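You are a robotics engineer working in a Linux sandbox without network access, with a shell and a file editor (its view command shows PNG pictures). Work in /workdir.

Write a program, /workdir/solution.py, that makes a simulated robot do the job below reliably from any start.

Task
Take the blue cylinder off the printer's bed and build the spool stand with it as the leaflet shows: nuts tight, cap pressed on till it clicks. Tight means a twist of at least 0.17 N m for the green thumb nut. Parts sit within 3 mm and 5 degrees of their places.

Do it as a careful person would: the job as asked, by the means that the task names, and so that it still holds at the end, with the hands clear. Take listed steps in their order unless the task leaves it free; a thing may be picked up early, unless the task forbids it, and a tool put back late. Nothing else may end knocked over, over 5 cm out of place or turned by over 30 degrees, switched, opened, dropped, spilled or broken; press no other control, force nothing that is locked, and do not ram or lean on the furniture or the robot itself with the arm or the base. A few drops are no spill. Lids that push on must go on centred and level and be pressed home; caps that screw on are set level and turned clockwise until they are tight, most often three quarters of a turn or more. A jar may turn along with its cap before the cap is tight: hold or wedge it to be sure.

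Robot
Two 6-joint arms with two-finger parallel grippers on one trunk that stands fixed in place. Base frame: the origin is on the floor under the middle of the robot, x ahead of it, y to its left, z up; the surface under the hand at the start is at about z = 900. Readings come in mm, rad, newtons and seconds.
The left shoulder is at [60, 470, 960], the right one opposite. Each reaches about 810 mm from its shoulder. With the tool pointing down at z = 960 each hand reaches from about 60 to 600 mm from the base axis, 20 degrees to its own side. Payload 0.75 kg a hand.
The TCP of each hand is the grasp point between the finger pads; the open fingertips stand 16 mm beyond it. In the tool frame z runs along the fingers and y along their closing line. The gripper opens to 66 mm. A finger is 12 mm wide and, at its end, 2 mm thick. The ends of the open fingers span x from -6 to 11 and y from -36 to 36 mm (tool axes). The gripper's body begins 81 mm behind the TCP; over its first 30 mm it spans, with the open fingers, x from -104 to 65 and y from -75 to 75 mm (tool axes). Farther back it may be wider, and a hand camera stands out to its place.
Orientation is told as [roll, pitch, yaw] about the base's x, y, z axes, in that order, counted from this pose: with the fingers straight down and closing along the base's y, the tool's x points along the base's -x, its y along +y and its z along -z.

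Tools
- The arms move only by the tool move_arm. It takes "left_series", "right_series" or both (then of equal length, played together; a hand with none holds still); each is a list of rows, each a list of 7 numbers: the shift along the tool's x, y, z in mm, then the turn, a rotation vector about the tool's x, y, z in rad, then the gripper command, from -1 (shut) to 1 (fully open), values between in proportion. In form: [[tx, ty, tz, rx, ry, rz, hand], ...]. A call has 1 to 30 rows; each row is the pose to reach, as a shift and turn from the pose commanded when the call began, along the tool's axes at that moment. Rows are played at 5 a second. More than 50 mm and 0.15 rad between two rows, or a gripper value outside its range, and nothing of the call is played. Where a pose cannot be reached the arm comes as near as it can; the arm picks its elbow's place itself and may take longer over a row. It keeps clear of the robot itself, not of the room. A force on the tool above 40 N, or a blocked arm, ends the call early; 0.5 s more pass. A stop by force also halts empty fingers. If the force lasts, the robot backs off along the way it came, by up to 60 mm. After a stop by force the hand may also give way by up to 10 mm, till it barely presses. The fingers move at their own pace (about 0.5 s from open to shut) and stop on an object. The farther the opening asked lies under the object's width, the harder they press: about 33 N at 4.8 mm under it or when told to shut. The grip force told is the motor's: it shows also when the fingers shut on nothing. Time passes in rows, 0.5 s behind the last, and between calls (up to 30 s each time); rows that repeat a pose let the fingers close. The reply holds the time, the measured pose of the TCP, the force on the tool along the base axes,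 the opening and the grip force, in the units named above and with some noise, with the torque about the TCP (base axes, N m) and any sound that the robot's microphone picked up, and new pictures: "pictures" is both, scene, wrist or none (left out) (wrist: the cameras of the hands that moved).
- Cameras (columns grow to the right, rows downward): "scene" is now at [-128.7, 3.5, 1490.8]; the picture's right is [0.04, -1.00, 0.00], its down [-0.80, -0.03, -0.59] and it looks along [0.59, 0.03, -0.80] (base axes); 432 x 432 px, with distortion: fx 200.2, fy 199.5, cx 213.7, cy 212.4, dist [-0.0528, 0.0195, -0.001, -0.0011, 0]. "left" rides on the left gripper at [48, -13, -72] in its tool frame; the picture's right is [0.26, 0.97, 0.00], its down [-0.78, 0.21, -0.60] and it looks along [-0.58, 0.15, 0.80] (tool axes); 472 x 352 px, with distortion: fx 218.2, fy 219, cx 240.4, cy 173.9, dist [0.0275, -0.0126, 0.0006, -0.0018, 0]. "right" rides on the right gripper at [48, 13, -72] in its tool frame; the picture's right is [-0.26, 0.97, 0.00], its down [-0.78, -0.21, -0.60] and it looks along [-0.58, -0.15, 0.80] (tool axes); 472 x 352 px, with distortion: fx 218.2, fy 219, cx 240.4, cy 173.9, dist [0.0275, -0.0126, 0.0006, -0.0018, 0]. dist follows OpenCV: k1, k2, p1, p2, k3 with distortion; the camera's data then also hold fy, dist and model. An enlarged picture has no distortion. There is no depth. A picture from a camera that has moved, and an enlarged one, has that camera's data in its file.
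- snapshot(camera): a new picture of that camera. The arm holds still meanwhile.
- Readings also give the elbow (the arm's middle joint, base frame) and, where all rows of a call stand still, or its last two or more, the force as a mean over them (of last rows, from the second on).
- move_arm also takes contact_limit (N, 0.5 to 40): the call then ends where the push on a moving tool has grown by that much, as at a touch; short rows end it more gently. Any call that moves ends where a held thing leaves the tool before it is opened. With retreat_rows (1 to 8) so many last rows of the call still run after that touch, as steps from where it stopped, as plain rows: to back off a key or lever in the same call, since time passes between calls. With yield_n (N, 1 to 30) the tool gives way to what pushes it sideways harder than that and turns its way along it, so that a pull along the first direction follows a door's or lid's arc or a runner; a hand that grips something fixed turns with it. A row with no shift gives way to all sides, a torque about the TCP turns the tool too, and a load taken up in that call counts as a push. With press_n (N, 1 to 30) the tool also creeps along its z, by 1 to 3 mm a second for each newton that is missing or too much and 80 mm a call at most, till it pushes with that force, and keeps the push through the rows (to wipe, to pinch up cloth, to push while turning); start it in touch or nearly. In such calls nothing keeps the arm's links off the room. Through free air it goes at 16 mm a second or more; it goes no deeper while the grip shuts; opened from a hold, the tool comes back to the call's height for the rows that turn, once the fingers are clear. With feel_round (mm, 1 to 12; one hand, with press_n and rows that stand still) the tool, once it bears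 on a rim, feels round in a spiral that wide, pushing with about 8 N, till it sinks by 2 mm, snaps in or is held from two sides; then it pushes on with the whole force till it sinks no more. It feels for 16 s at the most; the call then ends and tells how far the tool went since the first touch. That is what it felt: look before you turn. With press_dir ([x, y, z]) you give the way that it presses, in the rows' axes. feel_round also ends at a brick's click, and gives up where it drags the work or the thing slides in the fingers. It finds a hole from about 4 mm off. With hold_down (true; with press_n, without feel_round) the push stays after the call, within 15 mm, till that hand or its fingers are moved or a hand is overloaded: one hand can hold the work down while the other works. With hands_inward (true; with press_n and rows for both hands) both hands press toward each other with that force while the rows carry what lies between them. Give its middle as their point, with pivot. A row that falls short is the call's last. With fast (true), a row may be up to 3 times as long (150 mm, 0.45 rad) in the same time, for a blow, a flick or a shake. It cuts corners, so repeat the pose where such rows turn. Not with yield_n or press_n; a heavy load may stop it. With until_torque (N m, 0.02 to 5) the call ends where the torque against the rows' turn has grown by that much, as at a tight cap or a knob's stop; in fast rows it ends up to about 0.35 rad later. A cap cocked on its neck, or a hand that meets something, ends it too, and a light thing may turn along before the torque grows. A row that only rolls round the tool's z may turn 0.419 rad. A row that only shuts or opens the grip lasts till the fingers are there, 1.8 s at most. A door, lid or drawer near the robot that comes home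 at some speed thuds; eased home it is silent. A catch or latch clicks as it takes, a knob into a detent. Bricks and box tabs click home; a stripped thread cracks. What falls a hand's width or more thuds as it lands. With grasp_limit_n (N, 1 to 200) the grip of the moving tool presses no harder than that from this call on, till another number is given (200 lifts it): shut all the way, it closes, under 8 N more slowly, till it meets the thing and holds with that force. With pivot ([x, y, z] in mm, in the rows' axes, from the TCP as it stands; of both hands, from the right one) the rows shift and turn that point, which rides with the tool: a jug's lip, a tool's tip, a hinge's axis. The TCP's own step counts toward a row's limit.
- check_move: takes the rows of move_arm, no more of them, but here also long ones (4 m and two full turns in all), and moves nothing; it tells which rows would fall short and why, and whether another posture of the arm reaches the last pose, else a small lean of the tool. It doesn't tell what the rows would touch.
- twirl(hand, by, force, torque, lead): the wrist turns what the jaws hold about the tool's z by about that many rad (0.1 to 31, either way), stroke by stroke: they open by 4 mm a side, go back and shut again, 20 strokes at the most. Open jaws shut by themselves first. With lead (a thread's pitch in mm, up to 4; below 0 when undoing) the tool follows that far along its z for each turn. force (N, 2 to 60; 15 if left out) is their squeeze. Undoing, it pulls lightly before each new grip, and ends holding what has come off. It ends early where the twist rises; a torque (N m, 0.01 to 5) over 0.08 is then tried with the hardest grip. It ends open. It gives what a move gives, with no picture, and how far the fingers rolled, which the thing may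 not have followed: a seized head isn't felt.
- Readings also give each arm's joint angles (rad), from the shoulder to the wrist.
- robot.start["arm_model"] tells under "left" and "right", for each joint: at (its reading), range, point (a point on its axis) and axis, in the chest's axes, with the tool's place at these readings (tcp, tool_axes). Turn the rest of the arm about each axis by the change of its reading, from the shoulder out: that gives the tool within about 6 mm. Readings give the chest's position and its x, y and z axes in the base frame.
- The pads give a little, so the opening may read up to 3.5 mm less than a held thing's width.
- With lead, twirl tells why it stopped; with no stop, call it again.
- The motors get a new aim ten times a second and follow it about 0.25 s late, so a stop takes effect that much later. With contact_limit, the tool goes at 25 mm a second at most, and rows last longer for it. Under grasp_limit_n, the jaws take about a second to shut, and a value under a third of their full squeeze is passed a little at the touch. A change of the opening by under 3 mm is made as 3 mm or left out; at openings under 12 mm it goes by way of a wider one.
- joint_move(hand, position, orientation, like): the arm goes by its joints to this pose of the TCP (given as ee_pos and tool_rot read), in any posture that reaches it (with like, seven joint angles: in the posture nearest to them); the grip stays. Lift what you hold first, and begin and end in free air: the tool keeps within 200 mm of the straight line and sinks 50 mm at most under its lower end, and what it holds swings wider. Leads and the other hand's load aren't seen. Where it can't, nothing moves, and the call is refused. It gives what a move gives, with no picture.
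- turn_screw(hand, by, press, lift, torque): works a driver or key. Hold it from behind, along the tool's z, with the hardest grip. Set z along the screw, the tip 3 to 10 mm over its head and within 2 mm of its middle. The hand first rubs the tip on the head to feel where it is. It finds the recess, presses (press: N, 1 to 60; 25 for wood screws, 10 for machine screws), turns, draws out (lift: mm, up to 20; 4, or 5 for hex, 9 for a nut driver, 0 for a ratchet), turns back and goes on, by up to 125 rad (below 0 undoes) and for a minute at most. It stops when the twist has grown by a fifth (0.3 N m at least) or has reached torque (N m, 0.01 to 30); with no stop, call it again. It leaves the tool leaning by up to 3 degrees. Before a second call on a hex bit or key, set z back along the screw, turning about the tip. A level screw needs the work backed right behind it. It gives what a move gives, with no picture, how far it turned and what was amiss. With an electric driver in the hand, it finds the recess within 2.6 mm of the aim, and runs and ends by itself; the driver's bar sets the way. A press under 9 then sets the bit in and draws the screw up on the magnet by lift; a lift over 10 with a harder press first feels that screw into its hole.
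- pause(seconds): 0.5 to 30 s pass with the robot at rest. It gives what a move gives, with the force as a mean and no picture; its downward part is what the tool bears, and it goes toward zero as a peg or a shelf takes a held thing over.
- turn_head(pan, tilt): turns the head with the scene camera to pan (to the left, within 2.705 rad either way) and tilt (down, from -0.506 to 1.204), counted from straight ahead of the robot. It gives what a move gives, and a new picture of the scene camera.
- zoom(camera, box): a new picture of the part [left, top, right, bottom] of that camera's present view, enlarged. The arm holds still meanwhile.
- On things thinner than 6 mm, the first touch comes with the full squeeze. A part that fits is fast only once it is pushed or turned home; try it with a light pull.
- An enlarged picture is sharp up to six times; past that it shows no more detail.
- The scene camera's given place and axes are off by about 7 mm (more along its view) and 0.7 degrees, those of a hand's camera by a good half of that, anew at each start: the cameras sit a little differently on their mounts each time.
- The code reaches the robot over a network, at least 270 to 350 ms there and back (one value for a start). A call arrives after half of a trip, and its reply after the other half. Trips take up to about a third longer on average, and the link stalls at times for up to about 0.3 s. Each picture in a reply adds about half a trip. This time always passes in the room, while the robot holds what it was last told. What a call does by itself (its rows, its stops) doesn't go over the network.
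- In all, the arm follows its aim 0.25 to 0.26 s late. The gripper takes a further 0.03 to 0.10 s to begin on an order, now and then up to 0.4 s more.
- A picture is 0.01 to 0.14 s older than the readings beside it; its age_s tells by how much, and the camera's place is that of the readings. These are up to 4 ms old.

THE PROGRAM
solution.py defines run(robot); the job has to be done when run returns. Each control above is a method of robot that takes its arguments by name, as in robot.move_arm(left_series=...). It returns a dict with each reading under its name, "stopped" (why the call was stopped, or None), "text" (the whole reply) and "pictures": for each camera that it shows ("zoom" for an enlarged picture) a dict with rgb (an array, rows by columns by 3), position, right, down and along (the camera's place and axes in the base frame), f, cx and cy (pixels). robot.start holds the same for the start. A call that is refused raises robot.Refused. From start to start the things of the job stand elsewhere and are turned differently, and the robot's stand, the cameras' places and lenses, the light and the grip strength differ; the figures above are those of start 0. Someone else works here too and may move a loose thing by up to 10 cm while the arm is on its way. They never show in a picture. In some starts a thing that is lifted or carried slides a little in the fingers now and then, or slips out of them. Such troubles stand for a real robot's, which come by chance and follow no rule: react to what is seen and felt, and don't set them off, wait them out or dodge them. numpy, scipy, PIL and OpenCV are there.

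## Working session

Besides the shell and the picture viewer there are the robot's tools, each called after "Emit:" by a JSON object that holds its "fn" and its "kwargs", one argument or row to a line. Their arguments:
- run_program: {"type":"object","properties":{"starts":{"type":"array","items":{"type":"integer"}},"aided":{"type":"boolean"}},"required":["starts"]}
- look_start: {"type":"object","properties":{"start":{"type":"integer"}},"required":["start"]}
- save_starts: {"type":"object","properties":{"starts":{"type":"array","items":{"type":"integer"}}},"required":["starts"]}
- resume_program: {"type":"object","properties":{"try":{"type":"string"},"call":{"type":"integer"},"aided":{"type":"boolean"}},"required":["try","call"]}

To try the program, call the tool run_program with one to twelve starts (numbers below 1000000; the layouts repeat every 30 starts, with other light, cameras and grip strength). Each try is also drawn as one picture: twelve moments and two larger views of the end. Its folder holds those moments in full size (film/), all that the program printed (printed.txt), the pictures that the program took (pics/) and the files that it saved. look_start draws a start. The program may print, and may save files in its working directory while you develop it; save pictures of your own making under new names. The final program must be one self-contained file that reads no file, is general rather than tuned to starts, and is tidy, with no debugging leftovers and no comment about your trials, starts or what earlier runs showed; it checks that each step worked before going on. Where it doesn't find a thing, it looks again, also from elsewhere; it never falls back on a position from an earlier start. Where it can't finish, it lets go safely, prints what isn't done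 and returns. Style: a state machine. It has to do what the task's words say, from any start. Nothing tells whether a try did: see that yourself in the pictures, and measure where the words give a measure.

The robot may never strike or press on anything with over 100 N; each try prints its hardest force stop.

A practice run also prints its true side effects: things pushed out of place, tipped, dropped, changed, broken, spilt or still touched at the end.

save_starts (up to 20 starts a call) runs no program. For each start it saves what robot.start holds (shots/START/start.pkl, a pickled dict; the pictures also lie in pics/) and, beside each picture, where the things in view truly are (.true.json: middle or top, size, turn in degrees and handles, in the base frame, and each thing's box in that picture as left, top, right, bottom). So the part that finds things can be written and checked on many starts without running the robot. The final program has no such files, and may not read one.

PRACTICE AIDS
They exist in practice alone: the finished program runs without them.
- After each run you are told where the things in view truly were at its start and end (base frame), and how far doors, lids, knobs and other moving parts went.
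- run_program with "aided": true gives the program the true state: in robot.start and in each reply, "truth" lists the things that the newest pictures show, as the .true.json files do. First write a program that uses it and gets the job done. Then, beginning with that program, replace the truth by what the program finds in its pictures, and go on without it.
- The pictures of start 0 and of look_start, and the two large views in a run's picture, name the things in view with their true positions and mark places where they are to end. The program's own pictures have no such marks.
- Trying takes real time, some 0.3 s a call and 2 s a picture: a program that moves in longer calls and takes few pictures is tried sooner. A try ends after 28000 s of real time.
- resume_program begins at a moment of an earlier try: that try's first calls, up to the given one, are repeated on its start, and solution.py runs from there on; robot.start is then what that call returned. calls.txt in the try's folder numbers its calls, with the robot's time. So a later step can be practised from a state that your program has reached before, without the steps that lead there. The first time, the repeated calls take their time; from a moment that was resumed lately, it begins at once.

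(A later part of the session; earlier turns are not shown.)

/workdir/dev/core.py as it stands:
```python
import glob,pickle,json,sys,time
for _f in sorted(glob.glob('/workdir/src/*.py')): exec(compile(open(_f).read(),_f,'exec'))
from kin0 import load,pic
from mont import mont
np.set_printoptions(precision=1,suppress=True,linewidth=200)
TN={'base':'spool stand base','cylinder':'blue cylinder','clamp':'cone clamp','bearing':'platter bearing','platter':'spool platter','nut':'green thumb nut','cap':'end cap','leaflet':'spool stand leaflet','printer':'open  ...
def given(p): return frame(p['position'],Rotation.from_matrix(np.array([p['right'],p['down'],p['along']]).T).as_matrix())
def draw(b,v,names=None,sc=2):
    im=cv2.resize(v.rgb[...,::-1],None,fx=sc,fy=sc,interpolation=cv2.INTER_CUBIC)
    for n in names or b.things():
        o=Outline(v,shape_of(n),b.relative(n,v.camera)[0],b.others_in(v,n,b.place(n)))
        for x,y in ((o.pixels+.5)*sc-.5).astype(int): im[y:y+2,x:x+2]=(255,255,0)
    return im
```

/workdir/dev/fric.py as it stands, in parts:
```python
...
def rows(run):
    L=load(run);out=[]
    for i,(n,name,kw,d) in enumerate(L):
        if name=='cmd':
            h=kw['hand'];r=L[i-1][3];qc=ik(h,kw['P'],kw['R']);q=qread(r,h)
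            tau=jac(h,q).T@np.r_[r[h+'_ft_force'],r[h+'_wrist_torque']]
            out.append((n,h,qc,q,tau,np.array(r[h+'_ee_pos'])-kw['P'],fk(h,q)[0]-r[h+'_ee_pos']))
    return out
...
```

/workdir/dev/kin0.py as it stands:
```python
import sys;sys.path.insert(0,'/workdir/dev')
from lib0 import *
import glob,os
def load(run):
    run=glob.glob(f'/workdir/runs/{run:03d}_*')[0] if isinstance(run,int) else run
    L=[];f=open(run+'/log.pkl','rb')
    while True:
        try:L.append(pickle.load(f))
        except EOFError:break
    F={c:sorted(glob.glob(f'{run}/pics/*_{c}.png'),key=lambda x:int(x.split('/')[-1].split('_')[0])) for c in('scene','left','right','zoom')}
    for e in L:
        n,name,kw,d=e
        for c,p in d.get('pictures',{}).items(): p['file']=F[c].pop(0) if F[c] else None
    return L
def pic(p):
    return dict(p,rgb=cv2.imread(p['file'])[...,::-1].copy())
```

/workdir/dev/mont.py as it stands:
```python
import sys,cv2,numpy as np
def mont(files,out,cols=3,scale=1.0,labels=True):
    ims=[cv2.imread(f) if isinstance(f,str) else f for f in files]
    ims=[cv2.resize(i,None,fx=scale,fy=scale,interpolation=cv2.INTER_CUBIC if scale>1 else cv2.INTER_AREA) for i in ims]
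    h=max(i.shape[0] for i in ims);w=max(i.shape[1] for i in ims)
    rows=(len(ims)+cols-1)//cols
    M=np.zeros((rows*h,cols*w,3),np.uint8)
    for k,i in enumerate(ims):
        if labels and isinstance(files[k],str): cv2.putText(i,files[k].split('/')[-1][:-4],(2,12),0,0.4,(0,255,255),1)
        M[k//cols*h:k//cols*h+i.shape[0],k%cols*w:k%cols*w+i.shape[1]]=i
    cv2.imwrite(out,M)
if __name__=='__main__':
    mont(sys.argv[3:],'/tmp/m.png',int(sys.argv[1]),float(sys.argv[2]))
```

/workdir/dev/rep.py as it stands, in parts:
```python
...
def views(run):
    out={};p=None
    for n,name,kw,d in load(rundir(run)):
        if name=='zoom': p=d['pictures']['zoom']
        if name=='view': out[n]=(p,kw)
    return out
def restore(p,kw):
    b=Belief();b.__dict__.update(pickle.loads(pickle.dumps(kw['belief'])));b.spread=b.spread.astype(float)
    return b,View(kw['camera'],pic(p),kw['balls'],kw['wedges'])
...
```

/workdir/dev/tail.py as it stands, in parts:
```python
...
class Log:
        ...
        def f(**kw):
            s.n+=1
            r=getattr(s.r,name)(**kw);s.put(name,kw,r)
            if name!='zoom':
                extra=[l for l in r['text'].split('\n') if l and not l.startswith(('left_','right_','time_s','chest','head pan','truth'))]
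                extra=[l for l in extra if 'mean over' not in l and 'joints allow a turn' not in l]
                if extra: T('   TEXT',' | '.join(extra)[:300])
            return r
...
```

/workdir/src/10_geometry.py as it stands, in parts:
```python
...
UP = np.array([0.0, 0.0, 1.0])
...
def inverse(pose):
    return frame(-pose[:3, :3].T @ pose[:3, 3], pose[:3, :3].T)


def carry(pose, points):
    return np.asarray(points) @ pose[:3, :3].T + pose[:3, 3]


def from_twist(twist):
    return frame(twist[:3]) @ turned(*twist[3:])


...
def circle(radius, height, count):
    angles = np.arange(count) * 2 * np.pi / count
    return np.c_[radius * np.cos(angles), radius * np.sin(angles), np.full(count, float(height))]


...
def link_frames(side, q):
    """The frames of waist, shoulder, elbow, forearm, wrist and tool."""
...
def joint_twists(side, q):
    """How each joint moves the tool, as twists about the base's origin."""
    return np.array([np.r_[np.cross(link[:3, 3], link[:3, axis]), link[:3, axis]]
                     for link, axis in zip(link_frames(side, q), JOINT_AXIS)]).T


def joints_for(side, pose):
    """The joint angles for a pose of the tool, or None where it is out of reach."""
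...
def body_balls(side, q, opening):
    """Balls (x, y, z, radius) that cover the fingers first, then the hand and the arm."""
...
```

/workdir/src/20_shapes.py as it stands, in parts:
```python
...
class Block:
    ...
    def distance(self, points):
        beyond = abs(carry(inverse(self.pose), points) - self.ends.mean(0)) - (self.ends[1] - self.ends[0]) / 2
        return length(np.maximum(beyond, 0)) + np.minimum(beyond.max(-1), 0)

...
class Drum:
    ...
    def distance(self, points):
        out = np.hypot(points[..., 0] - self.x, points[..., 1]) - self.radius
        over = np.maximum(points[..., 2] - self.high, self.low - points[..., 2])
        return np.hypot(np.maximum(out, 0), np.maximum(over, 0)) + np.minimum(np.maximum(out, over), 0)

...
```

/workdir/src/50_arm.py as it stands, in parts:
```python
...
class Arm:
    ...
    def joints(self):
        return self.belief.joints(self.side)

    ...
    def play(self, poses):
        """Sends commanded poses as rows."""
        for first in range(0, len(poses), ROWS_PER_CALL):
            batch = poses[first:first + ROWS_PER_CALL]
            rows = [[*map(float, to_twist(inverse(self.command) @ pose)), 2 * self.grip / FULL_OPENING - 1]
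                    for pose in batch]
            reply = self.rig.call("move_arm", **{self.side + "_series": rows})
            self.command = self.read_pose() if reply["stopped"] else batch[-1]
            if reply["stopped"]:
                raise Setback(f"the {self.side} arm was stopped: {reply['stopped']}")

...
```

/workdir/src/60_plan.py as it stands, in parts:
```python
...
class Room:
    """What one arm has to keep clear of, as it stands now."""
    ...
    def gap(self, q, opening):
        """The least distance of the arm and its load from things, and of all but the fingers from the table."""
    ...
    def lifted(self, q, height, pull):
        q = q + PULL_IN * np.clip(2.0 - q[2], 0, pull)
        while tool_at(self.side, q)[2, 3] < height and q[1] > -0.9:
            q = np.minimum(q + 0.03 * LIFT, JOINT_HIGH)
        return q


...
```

```bash
cd /workdir && awk '$1>=77' runs/013_start0/trace.txt | cut -c1-130 | grep -v "^  *File\|~~" | grep -v "see . \(base\|cylinder\) ok" | awk '!($1>100 && /clamp ok/)' | sed 's/ dq\[[^]]*\]//; s/  */ /g' | head -120
```

```text
 77 135.1 go r [ 371.5 -61.2 1063. ] miss[-0.4 -0.2 0.7] F[-8 -6 -5] Tz-0.08 o17.8
 78 135.1 see r clamp ok q0.90 s0.10 c37 e[-3. -1.2 1.1] tilt0/0
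 79 135.1 see s clamp ok q0.78 s0.71 c31 e[-2.8 -0.7 0.1] tilt0/0
 80 138.5 go r [371.4 -61.6 996.9] miss[-1.7 -0.5 -0.2] F[0 1 4] Tz0.12 o17.8
 81 138.5 see r cylinder NO q0.36 s0.32 c7 e[-2.8 -0.4 1.9] tilt0/1
 81 138.5 see r clamp ok q0.77 s0.14 c15 e[-3.6 -0.7 0.5] tilt0/0
 82 138.5 see s clamp ok q0.80 s0.62 c25 e[-3.9 0. 1.3] tilt0/0
 83 140.9 go r [371.6 -61.4 995.5] miss[-0.3 -0.9 -0.6] F[-6 -8 -1] Tz0.08 o17.8
 84 142.1 go r [371.6 -61.4 995.5] miss[ 0.1 -0.4 -1.1] F[-7 -8 -3] Tz-0.1 o17.8
 85 142.1 see r cylinder NO q0.55 s0.31 c6 e[-3.9 -0.5 1.9] tilt1/0
 85 142.1 see r clamp ok q0.93 s0.11 c16 e[-3.6 -0.7 0.1] tilt1/1
 86 142.1 see s clamp ok q0.79 s0.62 c26 e[-3.8 -0.4 0.1] tilt0/1
 87 147.2 go r [371.4 -61.6 939.2] miss[1.3 3.7 7.8] F[5 9 5] Tz0.15 o17.6
 88 147.2 see r clamp NO q0.10 s0.10 c7 e[-1.1 3.5 -5.7] tilt1/1
 89 149.1 grip r 30.4 -> 30.7 0.1
 90 151.3 go r [358.7 -86.7 980.2] miss[0.5 1.3 3.9] F[ 7 7 -2] Tz-0.1 o30.7
 91 151.3 see s clamp ok q0.71 s0.72 c18 e[-4. -0.4 1. ] tilt1/0
 92 151.3 see r clamp ok q0.65 s0.34 c17 e[-3.1 -0.5 -0.1] tilt1/0
 92 151.3 STATE choose clamp on the studs right clamp cost5.6 lean0.65 h28 turns1,0
 92 151.3 STATE take first nut tight right nut a cost4.2 lean0.40 h19 turns2,0
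 93 156.7 go r [262.1 -39.6 979. ] miss[-0.8 -1.8 0.1] F[-2 -6 0] Tz0.01 o44.5
 94 156.7 see r nut a ok q0.85 s0.78 c36 e[-2.7 -1.5 0.5] tilt0/0
 95 159.1 go r [269.8 -27.4 942.3] miss[-1.7 -1.2 -1.8] F[-5 -8 1] Tz0.01 o44.5
 96 159.1 see r nut a ok q0.80 s0.84 c26 e[-3.2 -2. 0.7] tilt0/0
 97 161.0 go r [274.8 -20. 920.2] miss[ 0.4 -0.3 -0.1] F[-3 -6 2] Tz-0.05 o44.5
 98 161.0 see r nut a ok q0.80 s0.87 c22 e[-3.4 -1.9 0.7] tilt0/0
 99 162.9 grip r 0 -> 23.3 32.9
 100 164.9 go r [276.2 -19.2 955.3] miss[-0.6 0.3 0.6] F[ 0 1 -6] Tz0.0 o23.3
 101 164.9 see r nut a ok q0.91 s0.58 c39 e[-2.9 -1.7 -0.7] tilt3/1
 101 164.9 STATE fit first nut tight right nut a cost4.2 lean0.40 h19 turns2,0
 102 168.7 go r [ 371.2 -60.5 1003.2] miss[-1.1 1.1 -0.7] F[-4 -3 1] Tz0.03 o23.3
 103 170.1 go r [371.3 -60.5 990.9] miss[-0.3 -0.6 -1.7] F[0 0 4] Tz0.04 o23.3
 104 170.1 see r cylinder NO q0.42 s0.18 c8 e[-2.7 0.7 1.8] tilt1/0
 104 170.1 see r nut a ok q0.89 s0.55 c29 e[-1.5 0.1 -0.2] tilt1/3
 105 170.1 see s cylinder NO q0.54 s0.76 c33 e[-2.8 0.6 1.8] tilt1/0
 105 170.1 see s nut a NO q0.00 s0.00 c0 e[-1.6 -0.1 -0.2] tilt1/3
 106 172.9 go r [370.7 -61.1 986.8] miss[-0.3 -0.6 -0.5] F[9 9 1] Tz0.06 o23.3
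 107 174.1 go r [370.7 -61.1 986.8] miss[-0. 0.5 0. ] F[-5 -7 -2] Tz0.05 o23.3
 108 174.1 see r cylinder NO q0.42 s0.18 c7 e[-2.8 0.5 1.8] tilt1/0
 108 174.1 see r nut a ok q0.87 s0.57 c29 e[-1.8 -0.3 -0.4] tilt0/2
 109 174.1 see s cylinder NO q0.52 s0.76 c34 e[-2.8 0.5 1.8] tilt1/0
 109 174.1 see s nut a NO q0.00 s0.00 c0 e[-1.9 -0.4 -0.4] tilt0/2
 110 178.6 go r [370.7 -61.3 962.8] miss[0.8 0.5 8.5] F[-1 -2 17] Tz0.05 o23.3
 111 178.6 see r nut a ok q0.72 s0.63 c32 e[-2. 0.7 -0.1] tilt1/0
 112 180.5 grip r 36.6 -> 36.3 0.1
 113 182.7 go r [ 361.3 -76. 1008.3] miss[0.6 0.1 1.1] F[ 0 0 -6] Tz-0.02 o36.3
 114 182.7 see s nut a ok q0.89 s0.52 c16 e[-2. -0.1 -0.4] tilt1/0
 115 182.7 see r nut a ok q0.86 s0.79 c28 e[-2.8 -0. 0.6] tilt1/0
 115 182.7 STATE choose first nut tight right nut a cost4.2 lean0.40 h19 turns2,0
 116 190.5 go r [ 264.5 -660.5 1116.7] miss[0.2 1.8 3.6] F[ 2 -1 0] Tz0.02 o36.3
 116 190.5 STATE take second nut tight left nut b cost4.7 lean0.40 h19 turns0,8
 117 195.3 go l [307.6 168.1 979.2] miss[-0.6 -0.8 2.1] F[-2 2 2] Tz0.0 o44.9
 118 195.3 see l nut b ok q0.84 s0.79 c28 e[-5.3 1.2 0.7] tilt0/0
 119 197.5 go l [315.2 157.6 943.4] miss[ 0.9 -0.9 1.1] F[1 0 4] Tz0.02 o44.9
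 120 197.5 see l nut b ok q0.80 s0.84 c28 e[-5.5 1.3 0.7] tilt0/0
 121 199.4 go l [321.2 150.2 920.5] miss[0.4 0.3 0.6] F[0 0 4] Tz-0.01 o44.9
 122 199.4 see l nut b ok q0.73 s0.89 c25 e[-5.5 1.3 0.7] tilt0/0
 123 201.8 grip l 0 -> 23.7 32.9
 124 203.8 go l [321.4 149.9 955.3] miss[-0.6 -1.2 3.2] F[ 0 0 -7] Tz-0.04 o23.7
 125 203.8 see l nut b ok q0.86 s0.69 c40 e[-5.1 -0.1 -0.9] tilt3/1
 125 203.8 STATE fit second nut tight left nut b cost4.7 lean0.40 h19 turns0,8
 126 209.2 go l [ 396.3 68.4 1004. ] miss[ 1.4 1. -1.1] F[-10 10 -4] Tz0.03 o23.7
 127 210.6 go l [396.3 68.3 991.5] miss[ 0.6 -0.6 -2.2] F[ 2 -3 6] Tz-0.03 o23.7
 128 210.6 see l cylinder NO q0.50 s0.17 c7 e[-3.4 0.2 1.7] tilt1/0
 128 210.6 see l nut b ok q0.86 s0.69 c17 e[-4.4 -0. 0.3] tilt1/2
 129 210.6 see s nut b ok q0.95 s0.18 c39 e[-4.5 -0.1 0.4] tilt1/2
 130 213.1 go l [396. 68.2 987.4] miss[ 0.4 -1.7 -1.4] F[ 9 -10 2] Tz-0.05 o23.7
 131 214.3 go l [396. 68.2 987.4] miss[ 0.1 -1.2 -3.3] F[ 9 -10 3] Tz-0.07 o23.7
 132 215.6 go l [396. 68.2 987.5] miss[-1.7 -0.1 -4.3] F[ 8 -8 -1] Tz0.05 o23.7
 133 216.8 go l [396. 68.2 987.5] miss[2.1 0.3 0.3] F[-2 2 -6] Tz-0.03 o23.7
 134 218.0 go l [396. 68.2 987.5] miss[-0.3 0.1 -3. ] F[ 11 -11 2] Tz-0.01 o23.7
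 135 219.2 go l [396. 68.2 987.5] miss[-0.9 0.3 -2.7] F[ 1 -1 -4] Tz0.01 o23.7
 136 219.2 see l cylinder NO q0.33 s0.17 c5 e[-3.7 -0.1 1.6] tilt1/0
 136 219.2 see l nut b ok q0.83 s0.69 c16 e[-4.1 0.3 -0.1] tilt0/2
 137 219.2 see s nut b ok q1.00 s0.18 c39 e[-4. 0.2 0.1] tilt1/2
 138 221.7 go l [395.5 68.4 987.2] miss[-0.5 0.1 -2.2] F[ 11 -12 1] Tz-0.05 o23.7
 139 222.9 go l [395.5 68.4 987.2] miss[-0.2 0.4 -0.2] F[-2 2 -6] Tz0.06 o23.7
 140 226.2 go l [395.5 68.4 963.2] miss[ 0.5 -0.1 9. ] F[ 1 2 15] Tz-0.02 o23.7
 141 226.2 see l nut b ok q0.81 s0.69 c18 e[-4.1 -0.1 0.5] tilt1/0
 142 228.1 grip l 36.6 -> 36.8 0.0
 143 230.3 go l [ 394.6 86.9 1010.5] miss[-0.9 0. -2.8] F[-1 1 -8] Tz0.05 o36.8
 144 230.3 see s nut b ok q0.95 s0.84 c26 e[-4.8 0.2 0.9] tilt1/0
 145 230.3 see l nut b ok q0.95 s0.84 c15 e[-4.6 0.3 0.6] tilt1/0
 145 230.3 STATE choose second nut tight left nut b cost4.7 lean0.40 h19 turns0,8
 146 236.8 go l [ -74.1 176.9 1092.5] miss[ 0.6 -1.6 3. ] F[-1 -5 3] Tz-0.03 o36.8
 146 236.8 STATE take bearing on the shaft right bearing cost3.8 lean0.55 h18 turns0,0
 147 242.9 go r [ 336.9 -194.5 973.6] miss[2.3 0.6 3.4] F[-1 0 5] Tz0.03 o65.9
 148 242.9 see r bearing ok q0.97 s1.00 c24 e[-1.8 0.8 -0.1] tilt0/0
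 149 245.3 go r [ 352.7 -179.7 939. ] miss[0.8 1.2 1.2] F[-4 -5 1] Tz0.0 o65.9
 150 245.3 see r bearing ok q0.97 s1.00 c22 e[-1.8 0.9 -0.1] tilt0/0
 151 247.3 go r [ 362. -170.3 917.6] miss[-0.9 1. 2.2] F[-7 -7 4] Tz0.09 o65.9
 152 248.5 go r [ 361.9 -170.3 917.7] miss[0.1 1. 2.1] F[-6 -3 10] Tz0.17 o65.9
 153 249.7 go r [ 361.9 -170.3 917.7] miss[0. 0.8 2. ] F[-9 -6 7] Tz0.26 o65.9
 154 250.9 go r [ 361.9 -170.3 917.7] miss[-0.1 0.9 2. ] F[-8 -4 13] Tz-0.28 o65.9
 155 252.1 go r [ 361.9 -170.3 917.7] miss[0.4 0.7 2.1] F[-7 -6 15] Tz0.32 o65.9
 156 253.3 go r [ 361.9 -170.3 917.7] miss[0.5 0.7 2.1] F[-4 -3 13] Tz0.28 o65.9
 157 254.5 go r [ 361.9 -170.3 917.7] miss[0.5 0.8 2.1] F[-6 -4 13] Tz0.31 o65.9
 158 254.5 see r bearing ok q0.96 s1.00 c23 e[-1.7 0.9 -0.1] tilt0/0
 159 256.4 grip r 0 -> 53.5 33.0
 160 258.4 go r [ 362.7 -168.6 954.6] miss[ 0.6 -0.7 0.5] F[ 1 0 -7] Tz0.01 o53.5
 161 258.4 see r bearing ok q0.94 s0.95 c25 e[-2. 0.5 0.1] tilt1/1
 161 258.4 STATE fit bearing on the shaft right bearing cost3.8 lean0.55 h18 turns0,0
 162 265.5 go r [ 382.9 0.5 1091.6] miss[-0.9 -0.4 -8.4] F[ -9 -12 -8] Tz-0.03 o53.3
 163 266.7 go r [ 382.8 0.5 1079.9] miss[ 0.1 0.8 -9.1] F[11 14 4] Tz0.06 o53.3
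 164 266.7 see r bearing ok q0.90 s0.95 c25 e[-2.6 2. -1.1] tilt1/1
 165 266.7 see s cylinder NO q0.49 s0.55 c23 e[-4. -0. 1.8] tilt1/0
 165 266.7 see s bearing NO q0.00 s0.00 c0 e[-2.6 2.1 -1.1] tilt1/1
 166 269.2 go r [ 382.1 -0.4 1076.4] miss[ 0.8 0. -3.4] F[10 14 4] Tz-0.05 o53.3
 167 270.4 go r [ 382.1 -0.4 1076.3] miss[-0.3 -0.5 -0.2] F[ 1 1 -7] Tz0.01 o53.3
 168 270.4 see r bearing ok q0.91 s0.95 c22 e[-2.4 1.5 -0.7] tilt1/1
 169 270.4 see s cylinder NO q0.51 s0.56 c28 e[-4.2 -0.1 1.8] tilt1/0
 169 270.4 see s bearing NO q0.00 s0.00 c0 e[-2.4 1.5 -1.7] tilt1/1
 170 278.7 go r [381.8 -0.8 984.6] miss[ 1. 1.6 -0.9] F[2 2 8] Tz0.06 o53.3
 171 278.7 see r bearing ok q0.92 s0.65 c26 e[-3.7 1.7 -0.7] tilt0/0
 172 280.4 grip r 66.6 -> 65.9 0.0
 173 282.6 go r [ 368. -21.4 1024.2] miss[0.7 0.2 2.8] F[ 7 10 0] Tz-0.04 o65.9
 174 282.6 see s bearing ok q0.77 s0.47 c25 e[-3.8 0.3 -0.7] tilt0/0
 175 282.6 see r bearing ok q0.93 s0.71 c24 e[-4.4 0.3 0.1] tilt0/0
 175 282.6 STATE choose bearing on the shaft right bearing cost3.8 lean0.55 h18 turns0,0
 176 290.7 go r [ 264.5 -660.5 1116.7] miss[1.3 0.3 6.1] F[ 2 1 -1] Tz0.01 o65.9
```

View /workdir/runs/013_start0/film.png

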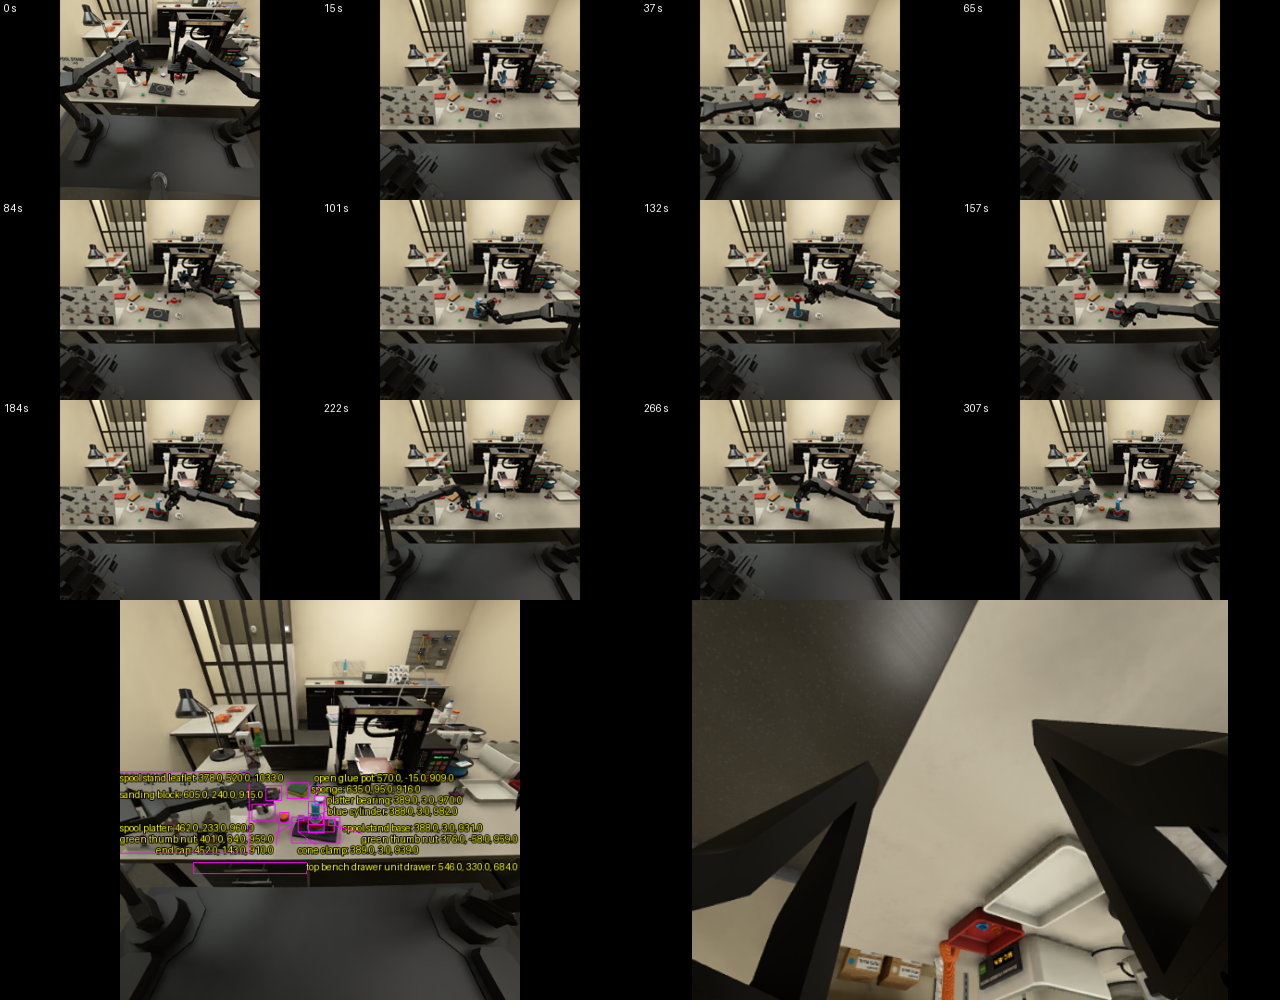

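```bash
cd /workdir/dev && COLS=3 SC=1.3 python3 rep.py 13 81:base,cylinder,clamp 88:clamp 104:base,cylinder,clamp,nut_a 105:base,cylinder,clamp 136:base,cylinder,nut_b 164:cylinder,bearing >/dev/null; cat > fric2.py <<'E'
from core import *
D=[]
for run in sys.argv[1:]:
  for r in glob.glob(f'/workdir/runs/{int(run):03d}_*'):
    last={};prev={}
    for n,name,kw,d in load(r):
        if name=='move_arm': rows=kw
        if name=='cmd' and kw['free']:
            s=kw['side'];C=kw['command'];qc=joints_for(s,C);R=rows.get(s+'_series')
            if qc is None or R is None or abs(qc[4])<.3: continue
            B=C@inverse(from_twist(np.array(R[-1][:6])))
            path=[joints_for(s,B@from_twist(np.array(x[:6]))) for x in [[0]*6]+R]
            if any(p is None for p in path): continue
            D.append((kw['read'],qc-kw['read'],qc-kw['goal'],len(R),s=='left'))
Q=np.array([d[0] for d in D]);E=np.array([d[1] for d in D])*1000;G=np.array([d[2] for d in D])*1000
a1=np.sin(Q[:,1]+.196);a2=np.sin(Q[:,1]+Q[:,2]);a3=np.sin(Q[:,1]+Q[:,2]+Q[:,4])
X={0:Q[:,0],1:a1*1.0+a2*.65+a3*.15,2:a2+a3*.3,3:np.sin(Q[:,3])*np.sin(Q[:,4]),4:a3,5:Q[:,5]}
im=np.full((600,1200,3),255,np.uint8)
for j in range(6):
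    x=(X[j]-X[j].min())/np.ptp(X[j])*360+20+j%3*400;y0=j//3*300+(100 if j==1 else 150);k=4 if j in(1,2) else 8
    for v in range(-50,21,10):
        if abs(y0-v*k-(j//3*300+150))<150: cv2.line(im,(j%3*400,y0-v*k),(j%3*400+390,y0-v*k),(200,200,200) if v else (0,0,0))
    cv2.putText(im,f'j{j} x {X[j].min():.2f}..{X[j].max():.2f}',(j%3*400+5,j//3*300+14),0,.45,(0,0,0))
    for a,b,d in zip(x,E[:,j],D): cv2.circle(im,(int(a),int(y0-b*k)),2,(255,0,0) if d[4] else (0,0,255),-1 if d[3]>5 else 1)
cv2.imwrite('/tmp/f.png',im)
E
python3 fric2.py 11 12 13
```

```text
(no output)
```

View /tmp/m.png

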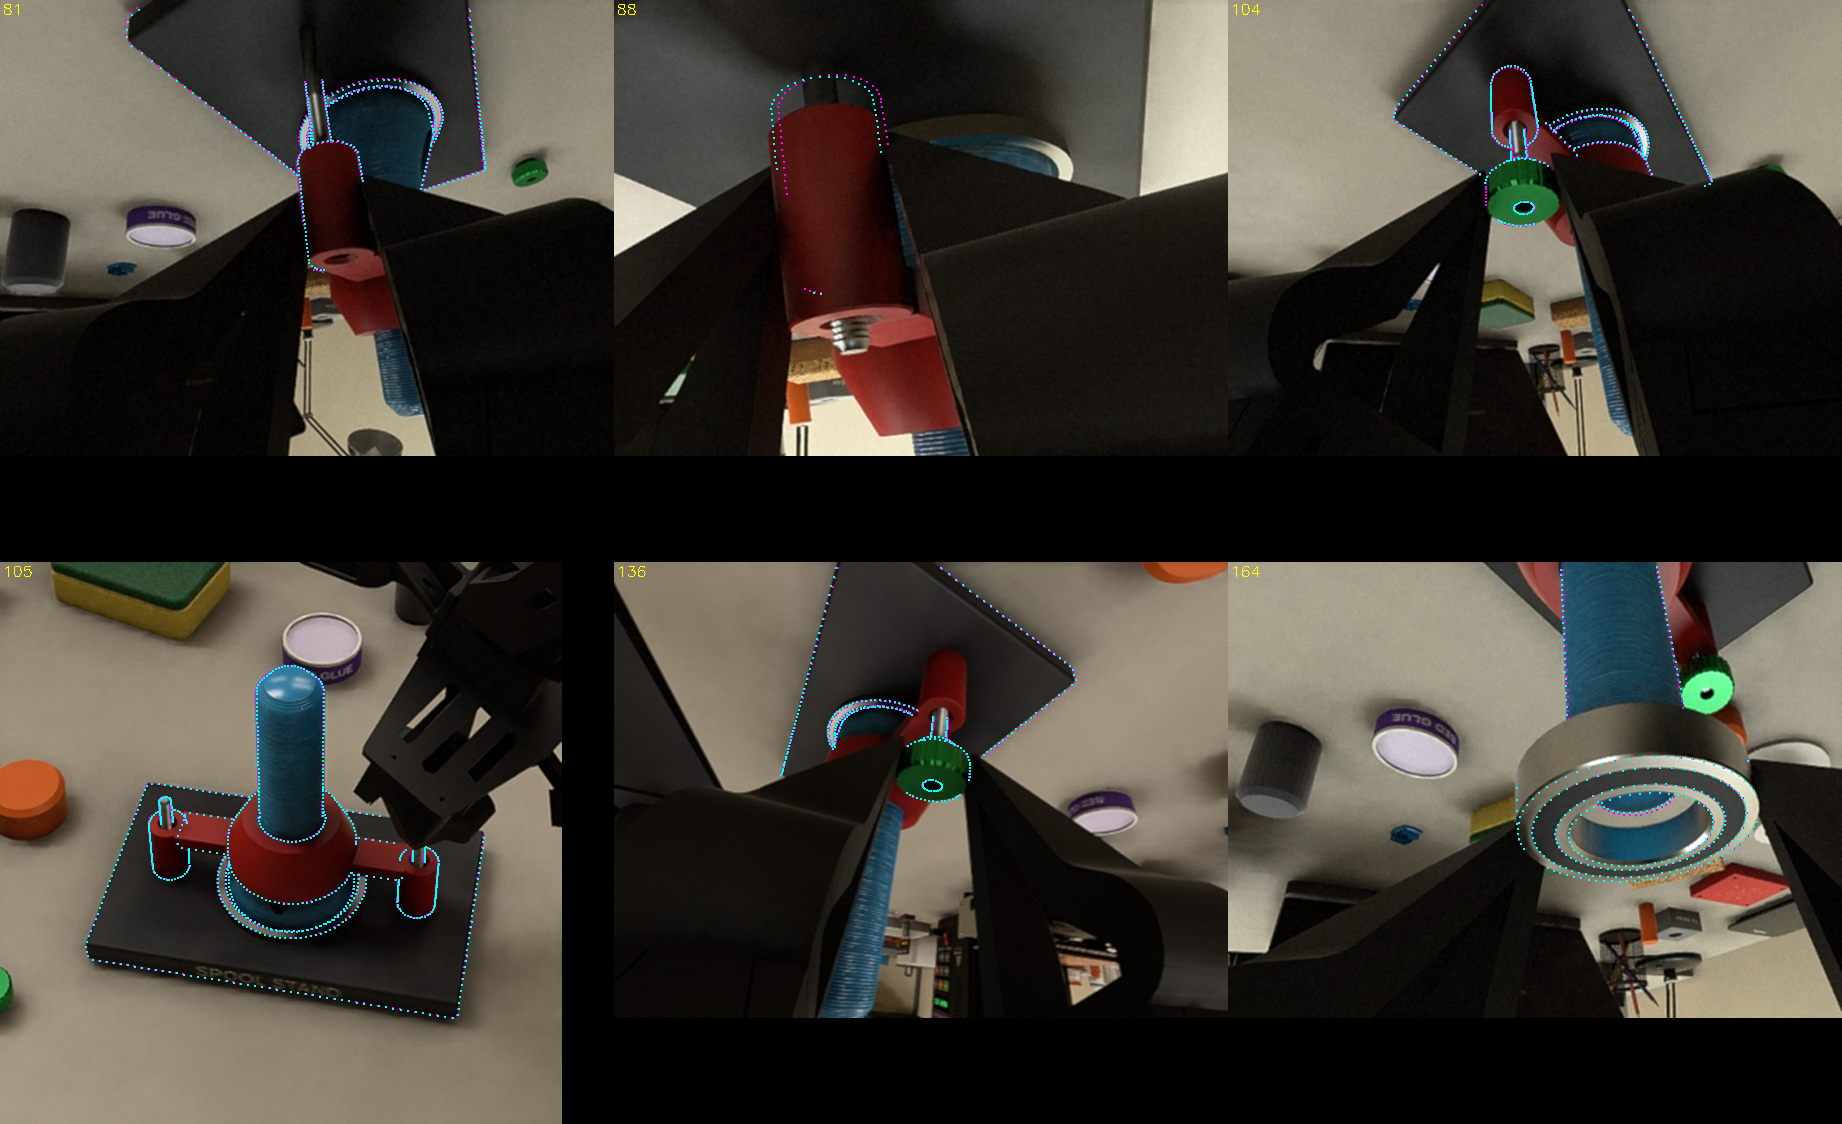

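View /tmp/f.png

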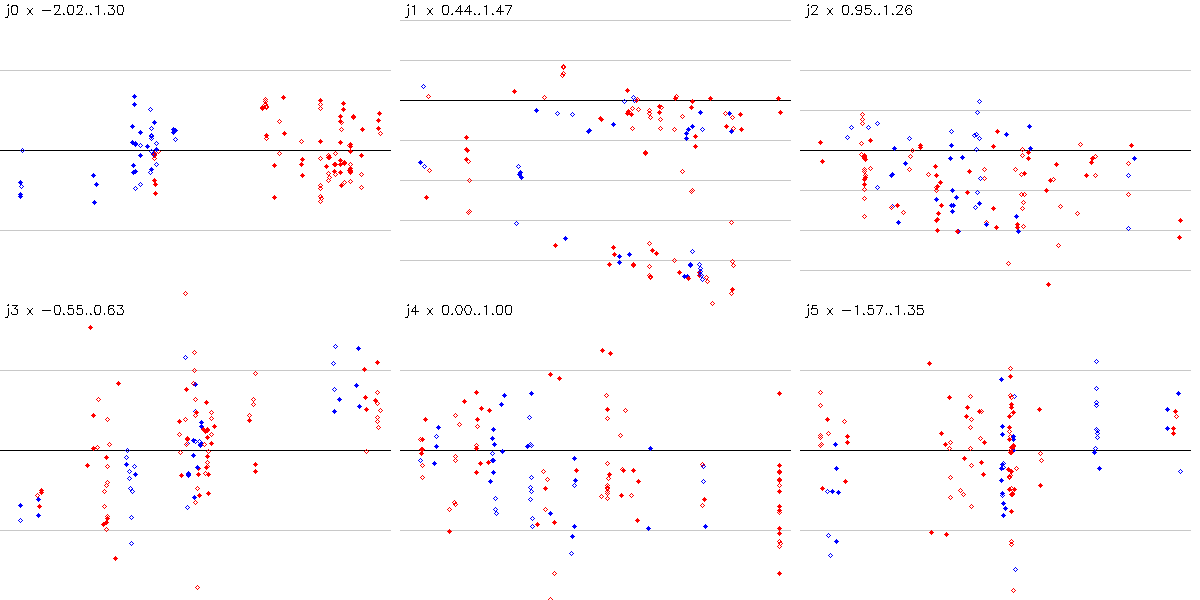

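```bash
cd /workdir && grep -E "^ +(80|83|84|87|110|140|157|162|163|170) " runs/013_start0/trace.txt | cut -c1-150; cd dev; python3 - <<'E'
from core import *
L=load(13)
for n,name,kw,d in L:
    if n in(84,85,86,87,88,89,90,91) and name not in('cmd','view'):
        print(n,name,d.get('time_s'),d.get('right_wrist_torque'),[(t['centre'],t['yaw'],t['tilt']) for t in d.get('truth',[]) if t['name'] in('cone clamp','blue cylinder')])
    if n==87 and name=='move_arm': print(np.array(kw['right_series'])*[1,1,1,1e3,1e3,1e3,1])
E
```

```text
  80  138.5   go r [371.4 -61.6 996.9] miss[-1.7 -0.5 -0.2] dq[  0  -4   6   9   1 -10] F[0 1 4] Tz0.12 o17.8
  83  140.9   go r [371.6 -61.4 995.5] miss[-0.3 -0.9 -0.6] dq[ 1 -2  5 -5 -3  6] F[-6 -8 -1] Tz0.08 o17.8
  84  142.1   go r [371.6 -61.4 995.5] miss[ 0.1 -0.4 -1.1] dq[ 0  2  0 -4  1  1] F[-7 -8 -3] Tz-0.1 o17.8
  87  147.2   go r [371.4 -61.6 939.2] miss[1.3 3.7 7.8] dq[ 3 -7 -9  2 -6  6] F[5 9 5] Tz0.15 o17.6
 110  178.6   go r [370.7 -61.3 962.8] miss[0.8 0.5 8.5] dq[  0  -8 -15  -1  16  -5] F[-1 -2 17] Tz0.05 o23.3
 140  226.2   go l [395.5  68.4 963.2] miss[ 0.5 -0.1  9. ] dq[  3 -11 -11  -5  12   0] F[ 1  2 15] Tz-0.02 o23.7
 157  254.5   go r [ 361.9 -170.3  917.7] miss[0.5 0.8 2.1] dq[ 1 -3 -2 -5 -1  1] F[-6 -4 13] Tz0.31 o65.9
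 162  265.5   go r [ 382.9    0.5 1091.6] miss[-0.9 -0.4 -8.4] dq[ -1   5  15   5  -3 -14] F[ -9 -12  -8] Tz-0.03 o53.3
 163  266.7   go r [ 382.8    0.5 1079.9] miss[ 0.1  0.8 -9.1] dq[ 2 13  3 -4  2 -4] F[11 14  4] Tz0.06 o53.3
 170  278.7   go r [381.8  -0.8 984.6] miss[ 1.   1.6 -0.9] dq[  0  10 -14  -1   9  -3] F[2 2 8] Tz0.06 o53.3
84 move_arm 142.1 [0.17, -0.18, -0.1] [([389.0, 3.0, 982.0], -103.0, 0), ([389.0, 3.0, 991.0], 78.0, 1)]
85 zoom None None [([389.0, 3.0, 982.0], -103.0, 0), ([389.0, 3.0, 991.0], 78.0, 1)]
86 zoom None None [([389.0, 3.0, 982.0], -103.0, 0), ([389.0, 3.0, 991.0], 78.0, 1)]
87 move_arm 147.2 [-0.03, 0.12, 0.15] [([388.0, 3.0, 982.0], -103.0, 0), ([388.0, 3.0, 953.0], 78.0, 1)]
[[ 3.   1.8  2.9  2.3  2.5 -3.6 -1. ]
 [ 5.9  3.7  5.8  4.5  4.9 -7.2 -1. ]
 [ 9.   1.3  8.8  8.2  5.2 -3.2 -1. ]
 [11.7  1.  12.2  8.9  5.3 -2.7 -1. ]
 [14.3  0.6 15.6  9.6  5.3 -2.3 -1. ]
 [17.   0.3 18.9 10.4  5.4 -1.8 -1. ]
 [19.7 -0.  22.3 11.1  5.5 -1.3 -1. ]
 [22.4 -0.3 25.7 11.9  5.6 -0.9 -1. ]
 [25.1 -0.7 29.  12.6  5.7 -0.4 -1. ]
 [27.8 -1.  32.4 13.4  5.8 -0.  -1. ]
 [30.5 -1.3 35.8 14.2  6.   0.4 -1. ]
 [33.2 -1.6 39.2 14.9  6.1  0.8 -1. ]
 [35.9 -2.  42.5 15.7  6.2  1.2 -1. ]
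 [38.6 -2.3 45.9 16.5  6.3  1.6 -1. ]
 [38.6 -2.3 45.9 16.5  6.3  1.6 -1. ]]
88 zoom None None [([388.0, 3.0, 982.0], -103.0, 0), ([388.0, 3.0, 951.0], 78.0, 1)]
89 move_arm 149.1 [0.16, -0.23, -0.13] [([388.0, 2.0, 982.0], -103.0, 0), ([389.0, 3.0, 939.0], 78.0, 0)]
90 move_arm 151.3 [0.25, -0.2, -0.1] [([388.0, 2.0, 982.0], -103.0, 0), ([389.0, 3.0, 939.0], 78.0, 0)]
91 zoom None None [([388.0, 2.0, 982.0], -103.0, 0), ([389.0, 3.0, 939.0], 78.0, 0)]
```

```bash
cd /workdir && cat > dev/fric3.py <<'E'
from core import *
def levers(side,q):
    links=link_frames(side,q);tw=joint_twists(side,q);out=np.zeros(6)
    for k,pt,m in((5,(-10,0,-130),1.0),(2,(0,0,190),.8),(1,(15,0,200),.9)):
        p=carry(links[k],pt);out[:k+1]+=m*(np.r_[-UP,np.cross(p,-UP)]@tw)[:k+1]
    return out/1000
D=[]
for run in sys.argv[1:]:
  for r in glob.glob(f'/workdir/runs/{int(run):03d}_*'):
    for n,name,kw,d in load(r):
        if name=='cmd' and kw['free']:
            s=kw['side'];qc=joints_for(s,kw['command'])
            if qc is None or abs(qc[4])<.4: continue
            D.append((levers(s,kw['read']),qc-kw['read'],qc-kw['goal']))
X,E,G=(np.array([d[k] for d in D]) for k in range(3));E*=1000;G*=1000
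for j in range(6):
    mid=np.percentile(G[:,j],[5,95]).mean();half=np.ptp(np.percentile(G[:,j],[5,95]))/2
    s=np.sign(G[:,j]-mid);w=(abs(G[:,j]-mid)>.3*half)*1.
    A=np.c_[X[:,j],s,s*abs(X[:,j])*(j==1)];W=w
    for _ in range(20):
        c=np.linalg.lstsq(A*W[:,None],E[:,j]*W,rcond=None)[0];r=E[:,j]-A@c;W=w/(1+(r/5)**2)
    print(j,c,'x',np.percentile(X[:,j],[0,50,100]).round(3).tolist(),'mad',np.median(abs(r[w>0])).round(1),int(w.sum()))
E
cd dev; python3 fric3.py 11 12 13
```

```text
0 [0. 3. 0.] x [0.0, 0.0, 0.0] mad 1.3 77
1 [-28.3  14.5   6.1] x [0.253, 0.724, 0.96] mad 2.3 102
2 [-13.6   7.6   0. ] x [0.359, 0.466, 0.504] mad 3.4 82
3 [-131.4    1.2    0. ] x [-0.05, -0.002, 0.046] mad 2.6 90
4 [-41.4   3.4   0. ] x [-0.0, 0.035, 0.068] mad 2.6 87
5 [-1510.7     3.2     0. ] x [-0.001, 0.0, 0.001] mad 3.6 71
```

```bash
cd /workdir/dev && python3 - <<'E'
from rep import *
V=views('13');b,v=restore(*V[186])
class R:belief=b
room=Room(R,'left',load='platter');q=b.joints('left');print(q*100,room.gap(q,50))
for h in (1000,1060,1120,1190): print(h,[round(room.gap(room.lifted(q,h,p),50)) for p in(0,.4,.9)])
B=body_balls('left',q,50);d=b.distance('leaflet',B[:,:3])-B[:,3];print(d.argmin(),d.min(),B[d.argmin()],len(B))
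E
tail -22 ../runs/013_start0/trace.txt | head -3 | cut -c1-150;  grep "STATE take platter" ../runs/013_start0/trace.txt
```

```text
[ -74.2   20.3  169.4   56.4  105.1 -134.6] 23.704004729555262
1000 [7, -21, -21]
1060 [-12, -8, -8]
1120 [-6, 19, 19]
1190 [36, 36, 36]
34 23.941755549168896 [ 395.8  276.4 1064.6   16. ] 66
 186  306.8 STATE fit platter on the shaft left platter cost3.3 lean0.55 h41 turns11,0
 186  306.8 SETBACK the left arm finds no clear way
 186  306.8 Traceback (most recent call last):
 176  290.7 STATE take platter on the shaft left platter cost3.3 lean0.55 h41 turns11,0
```

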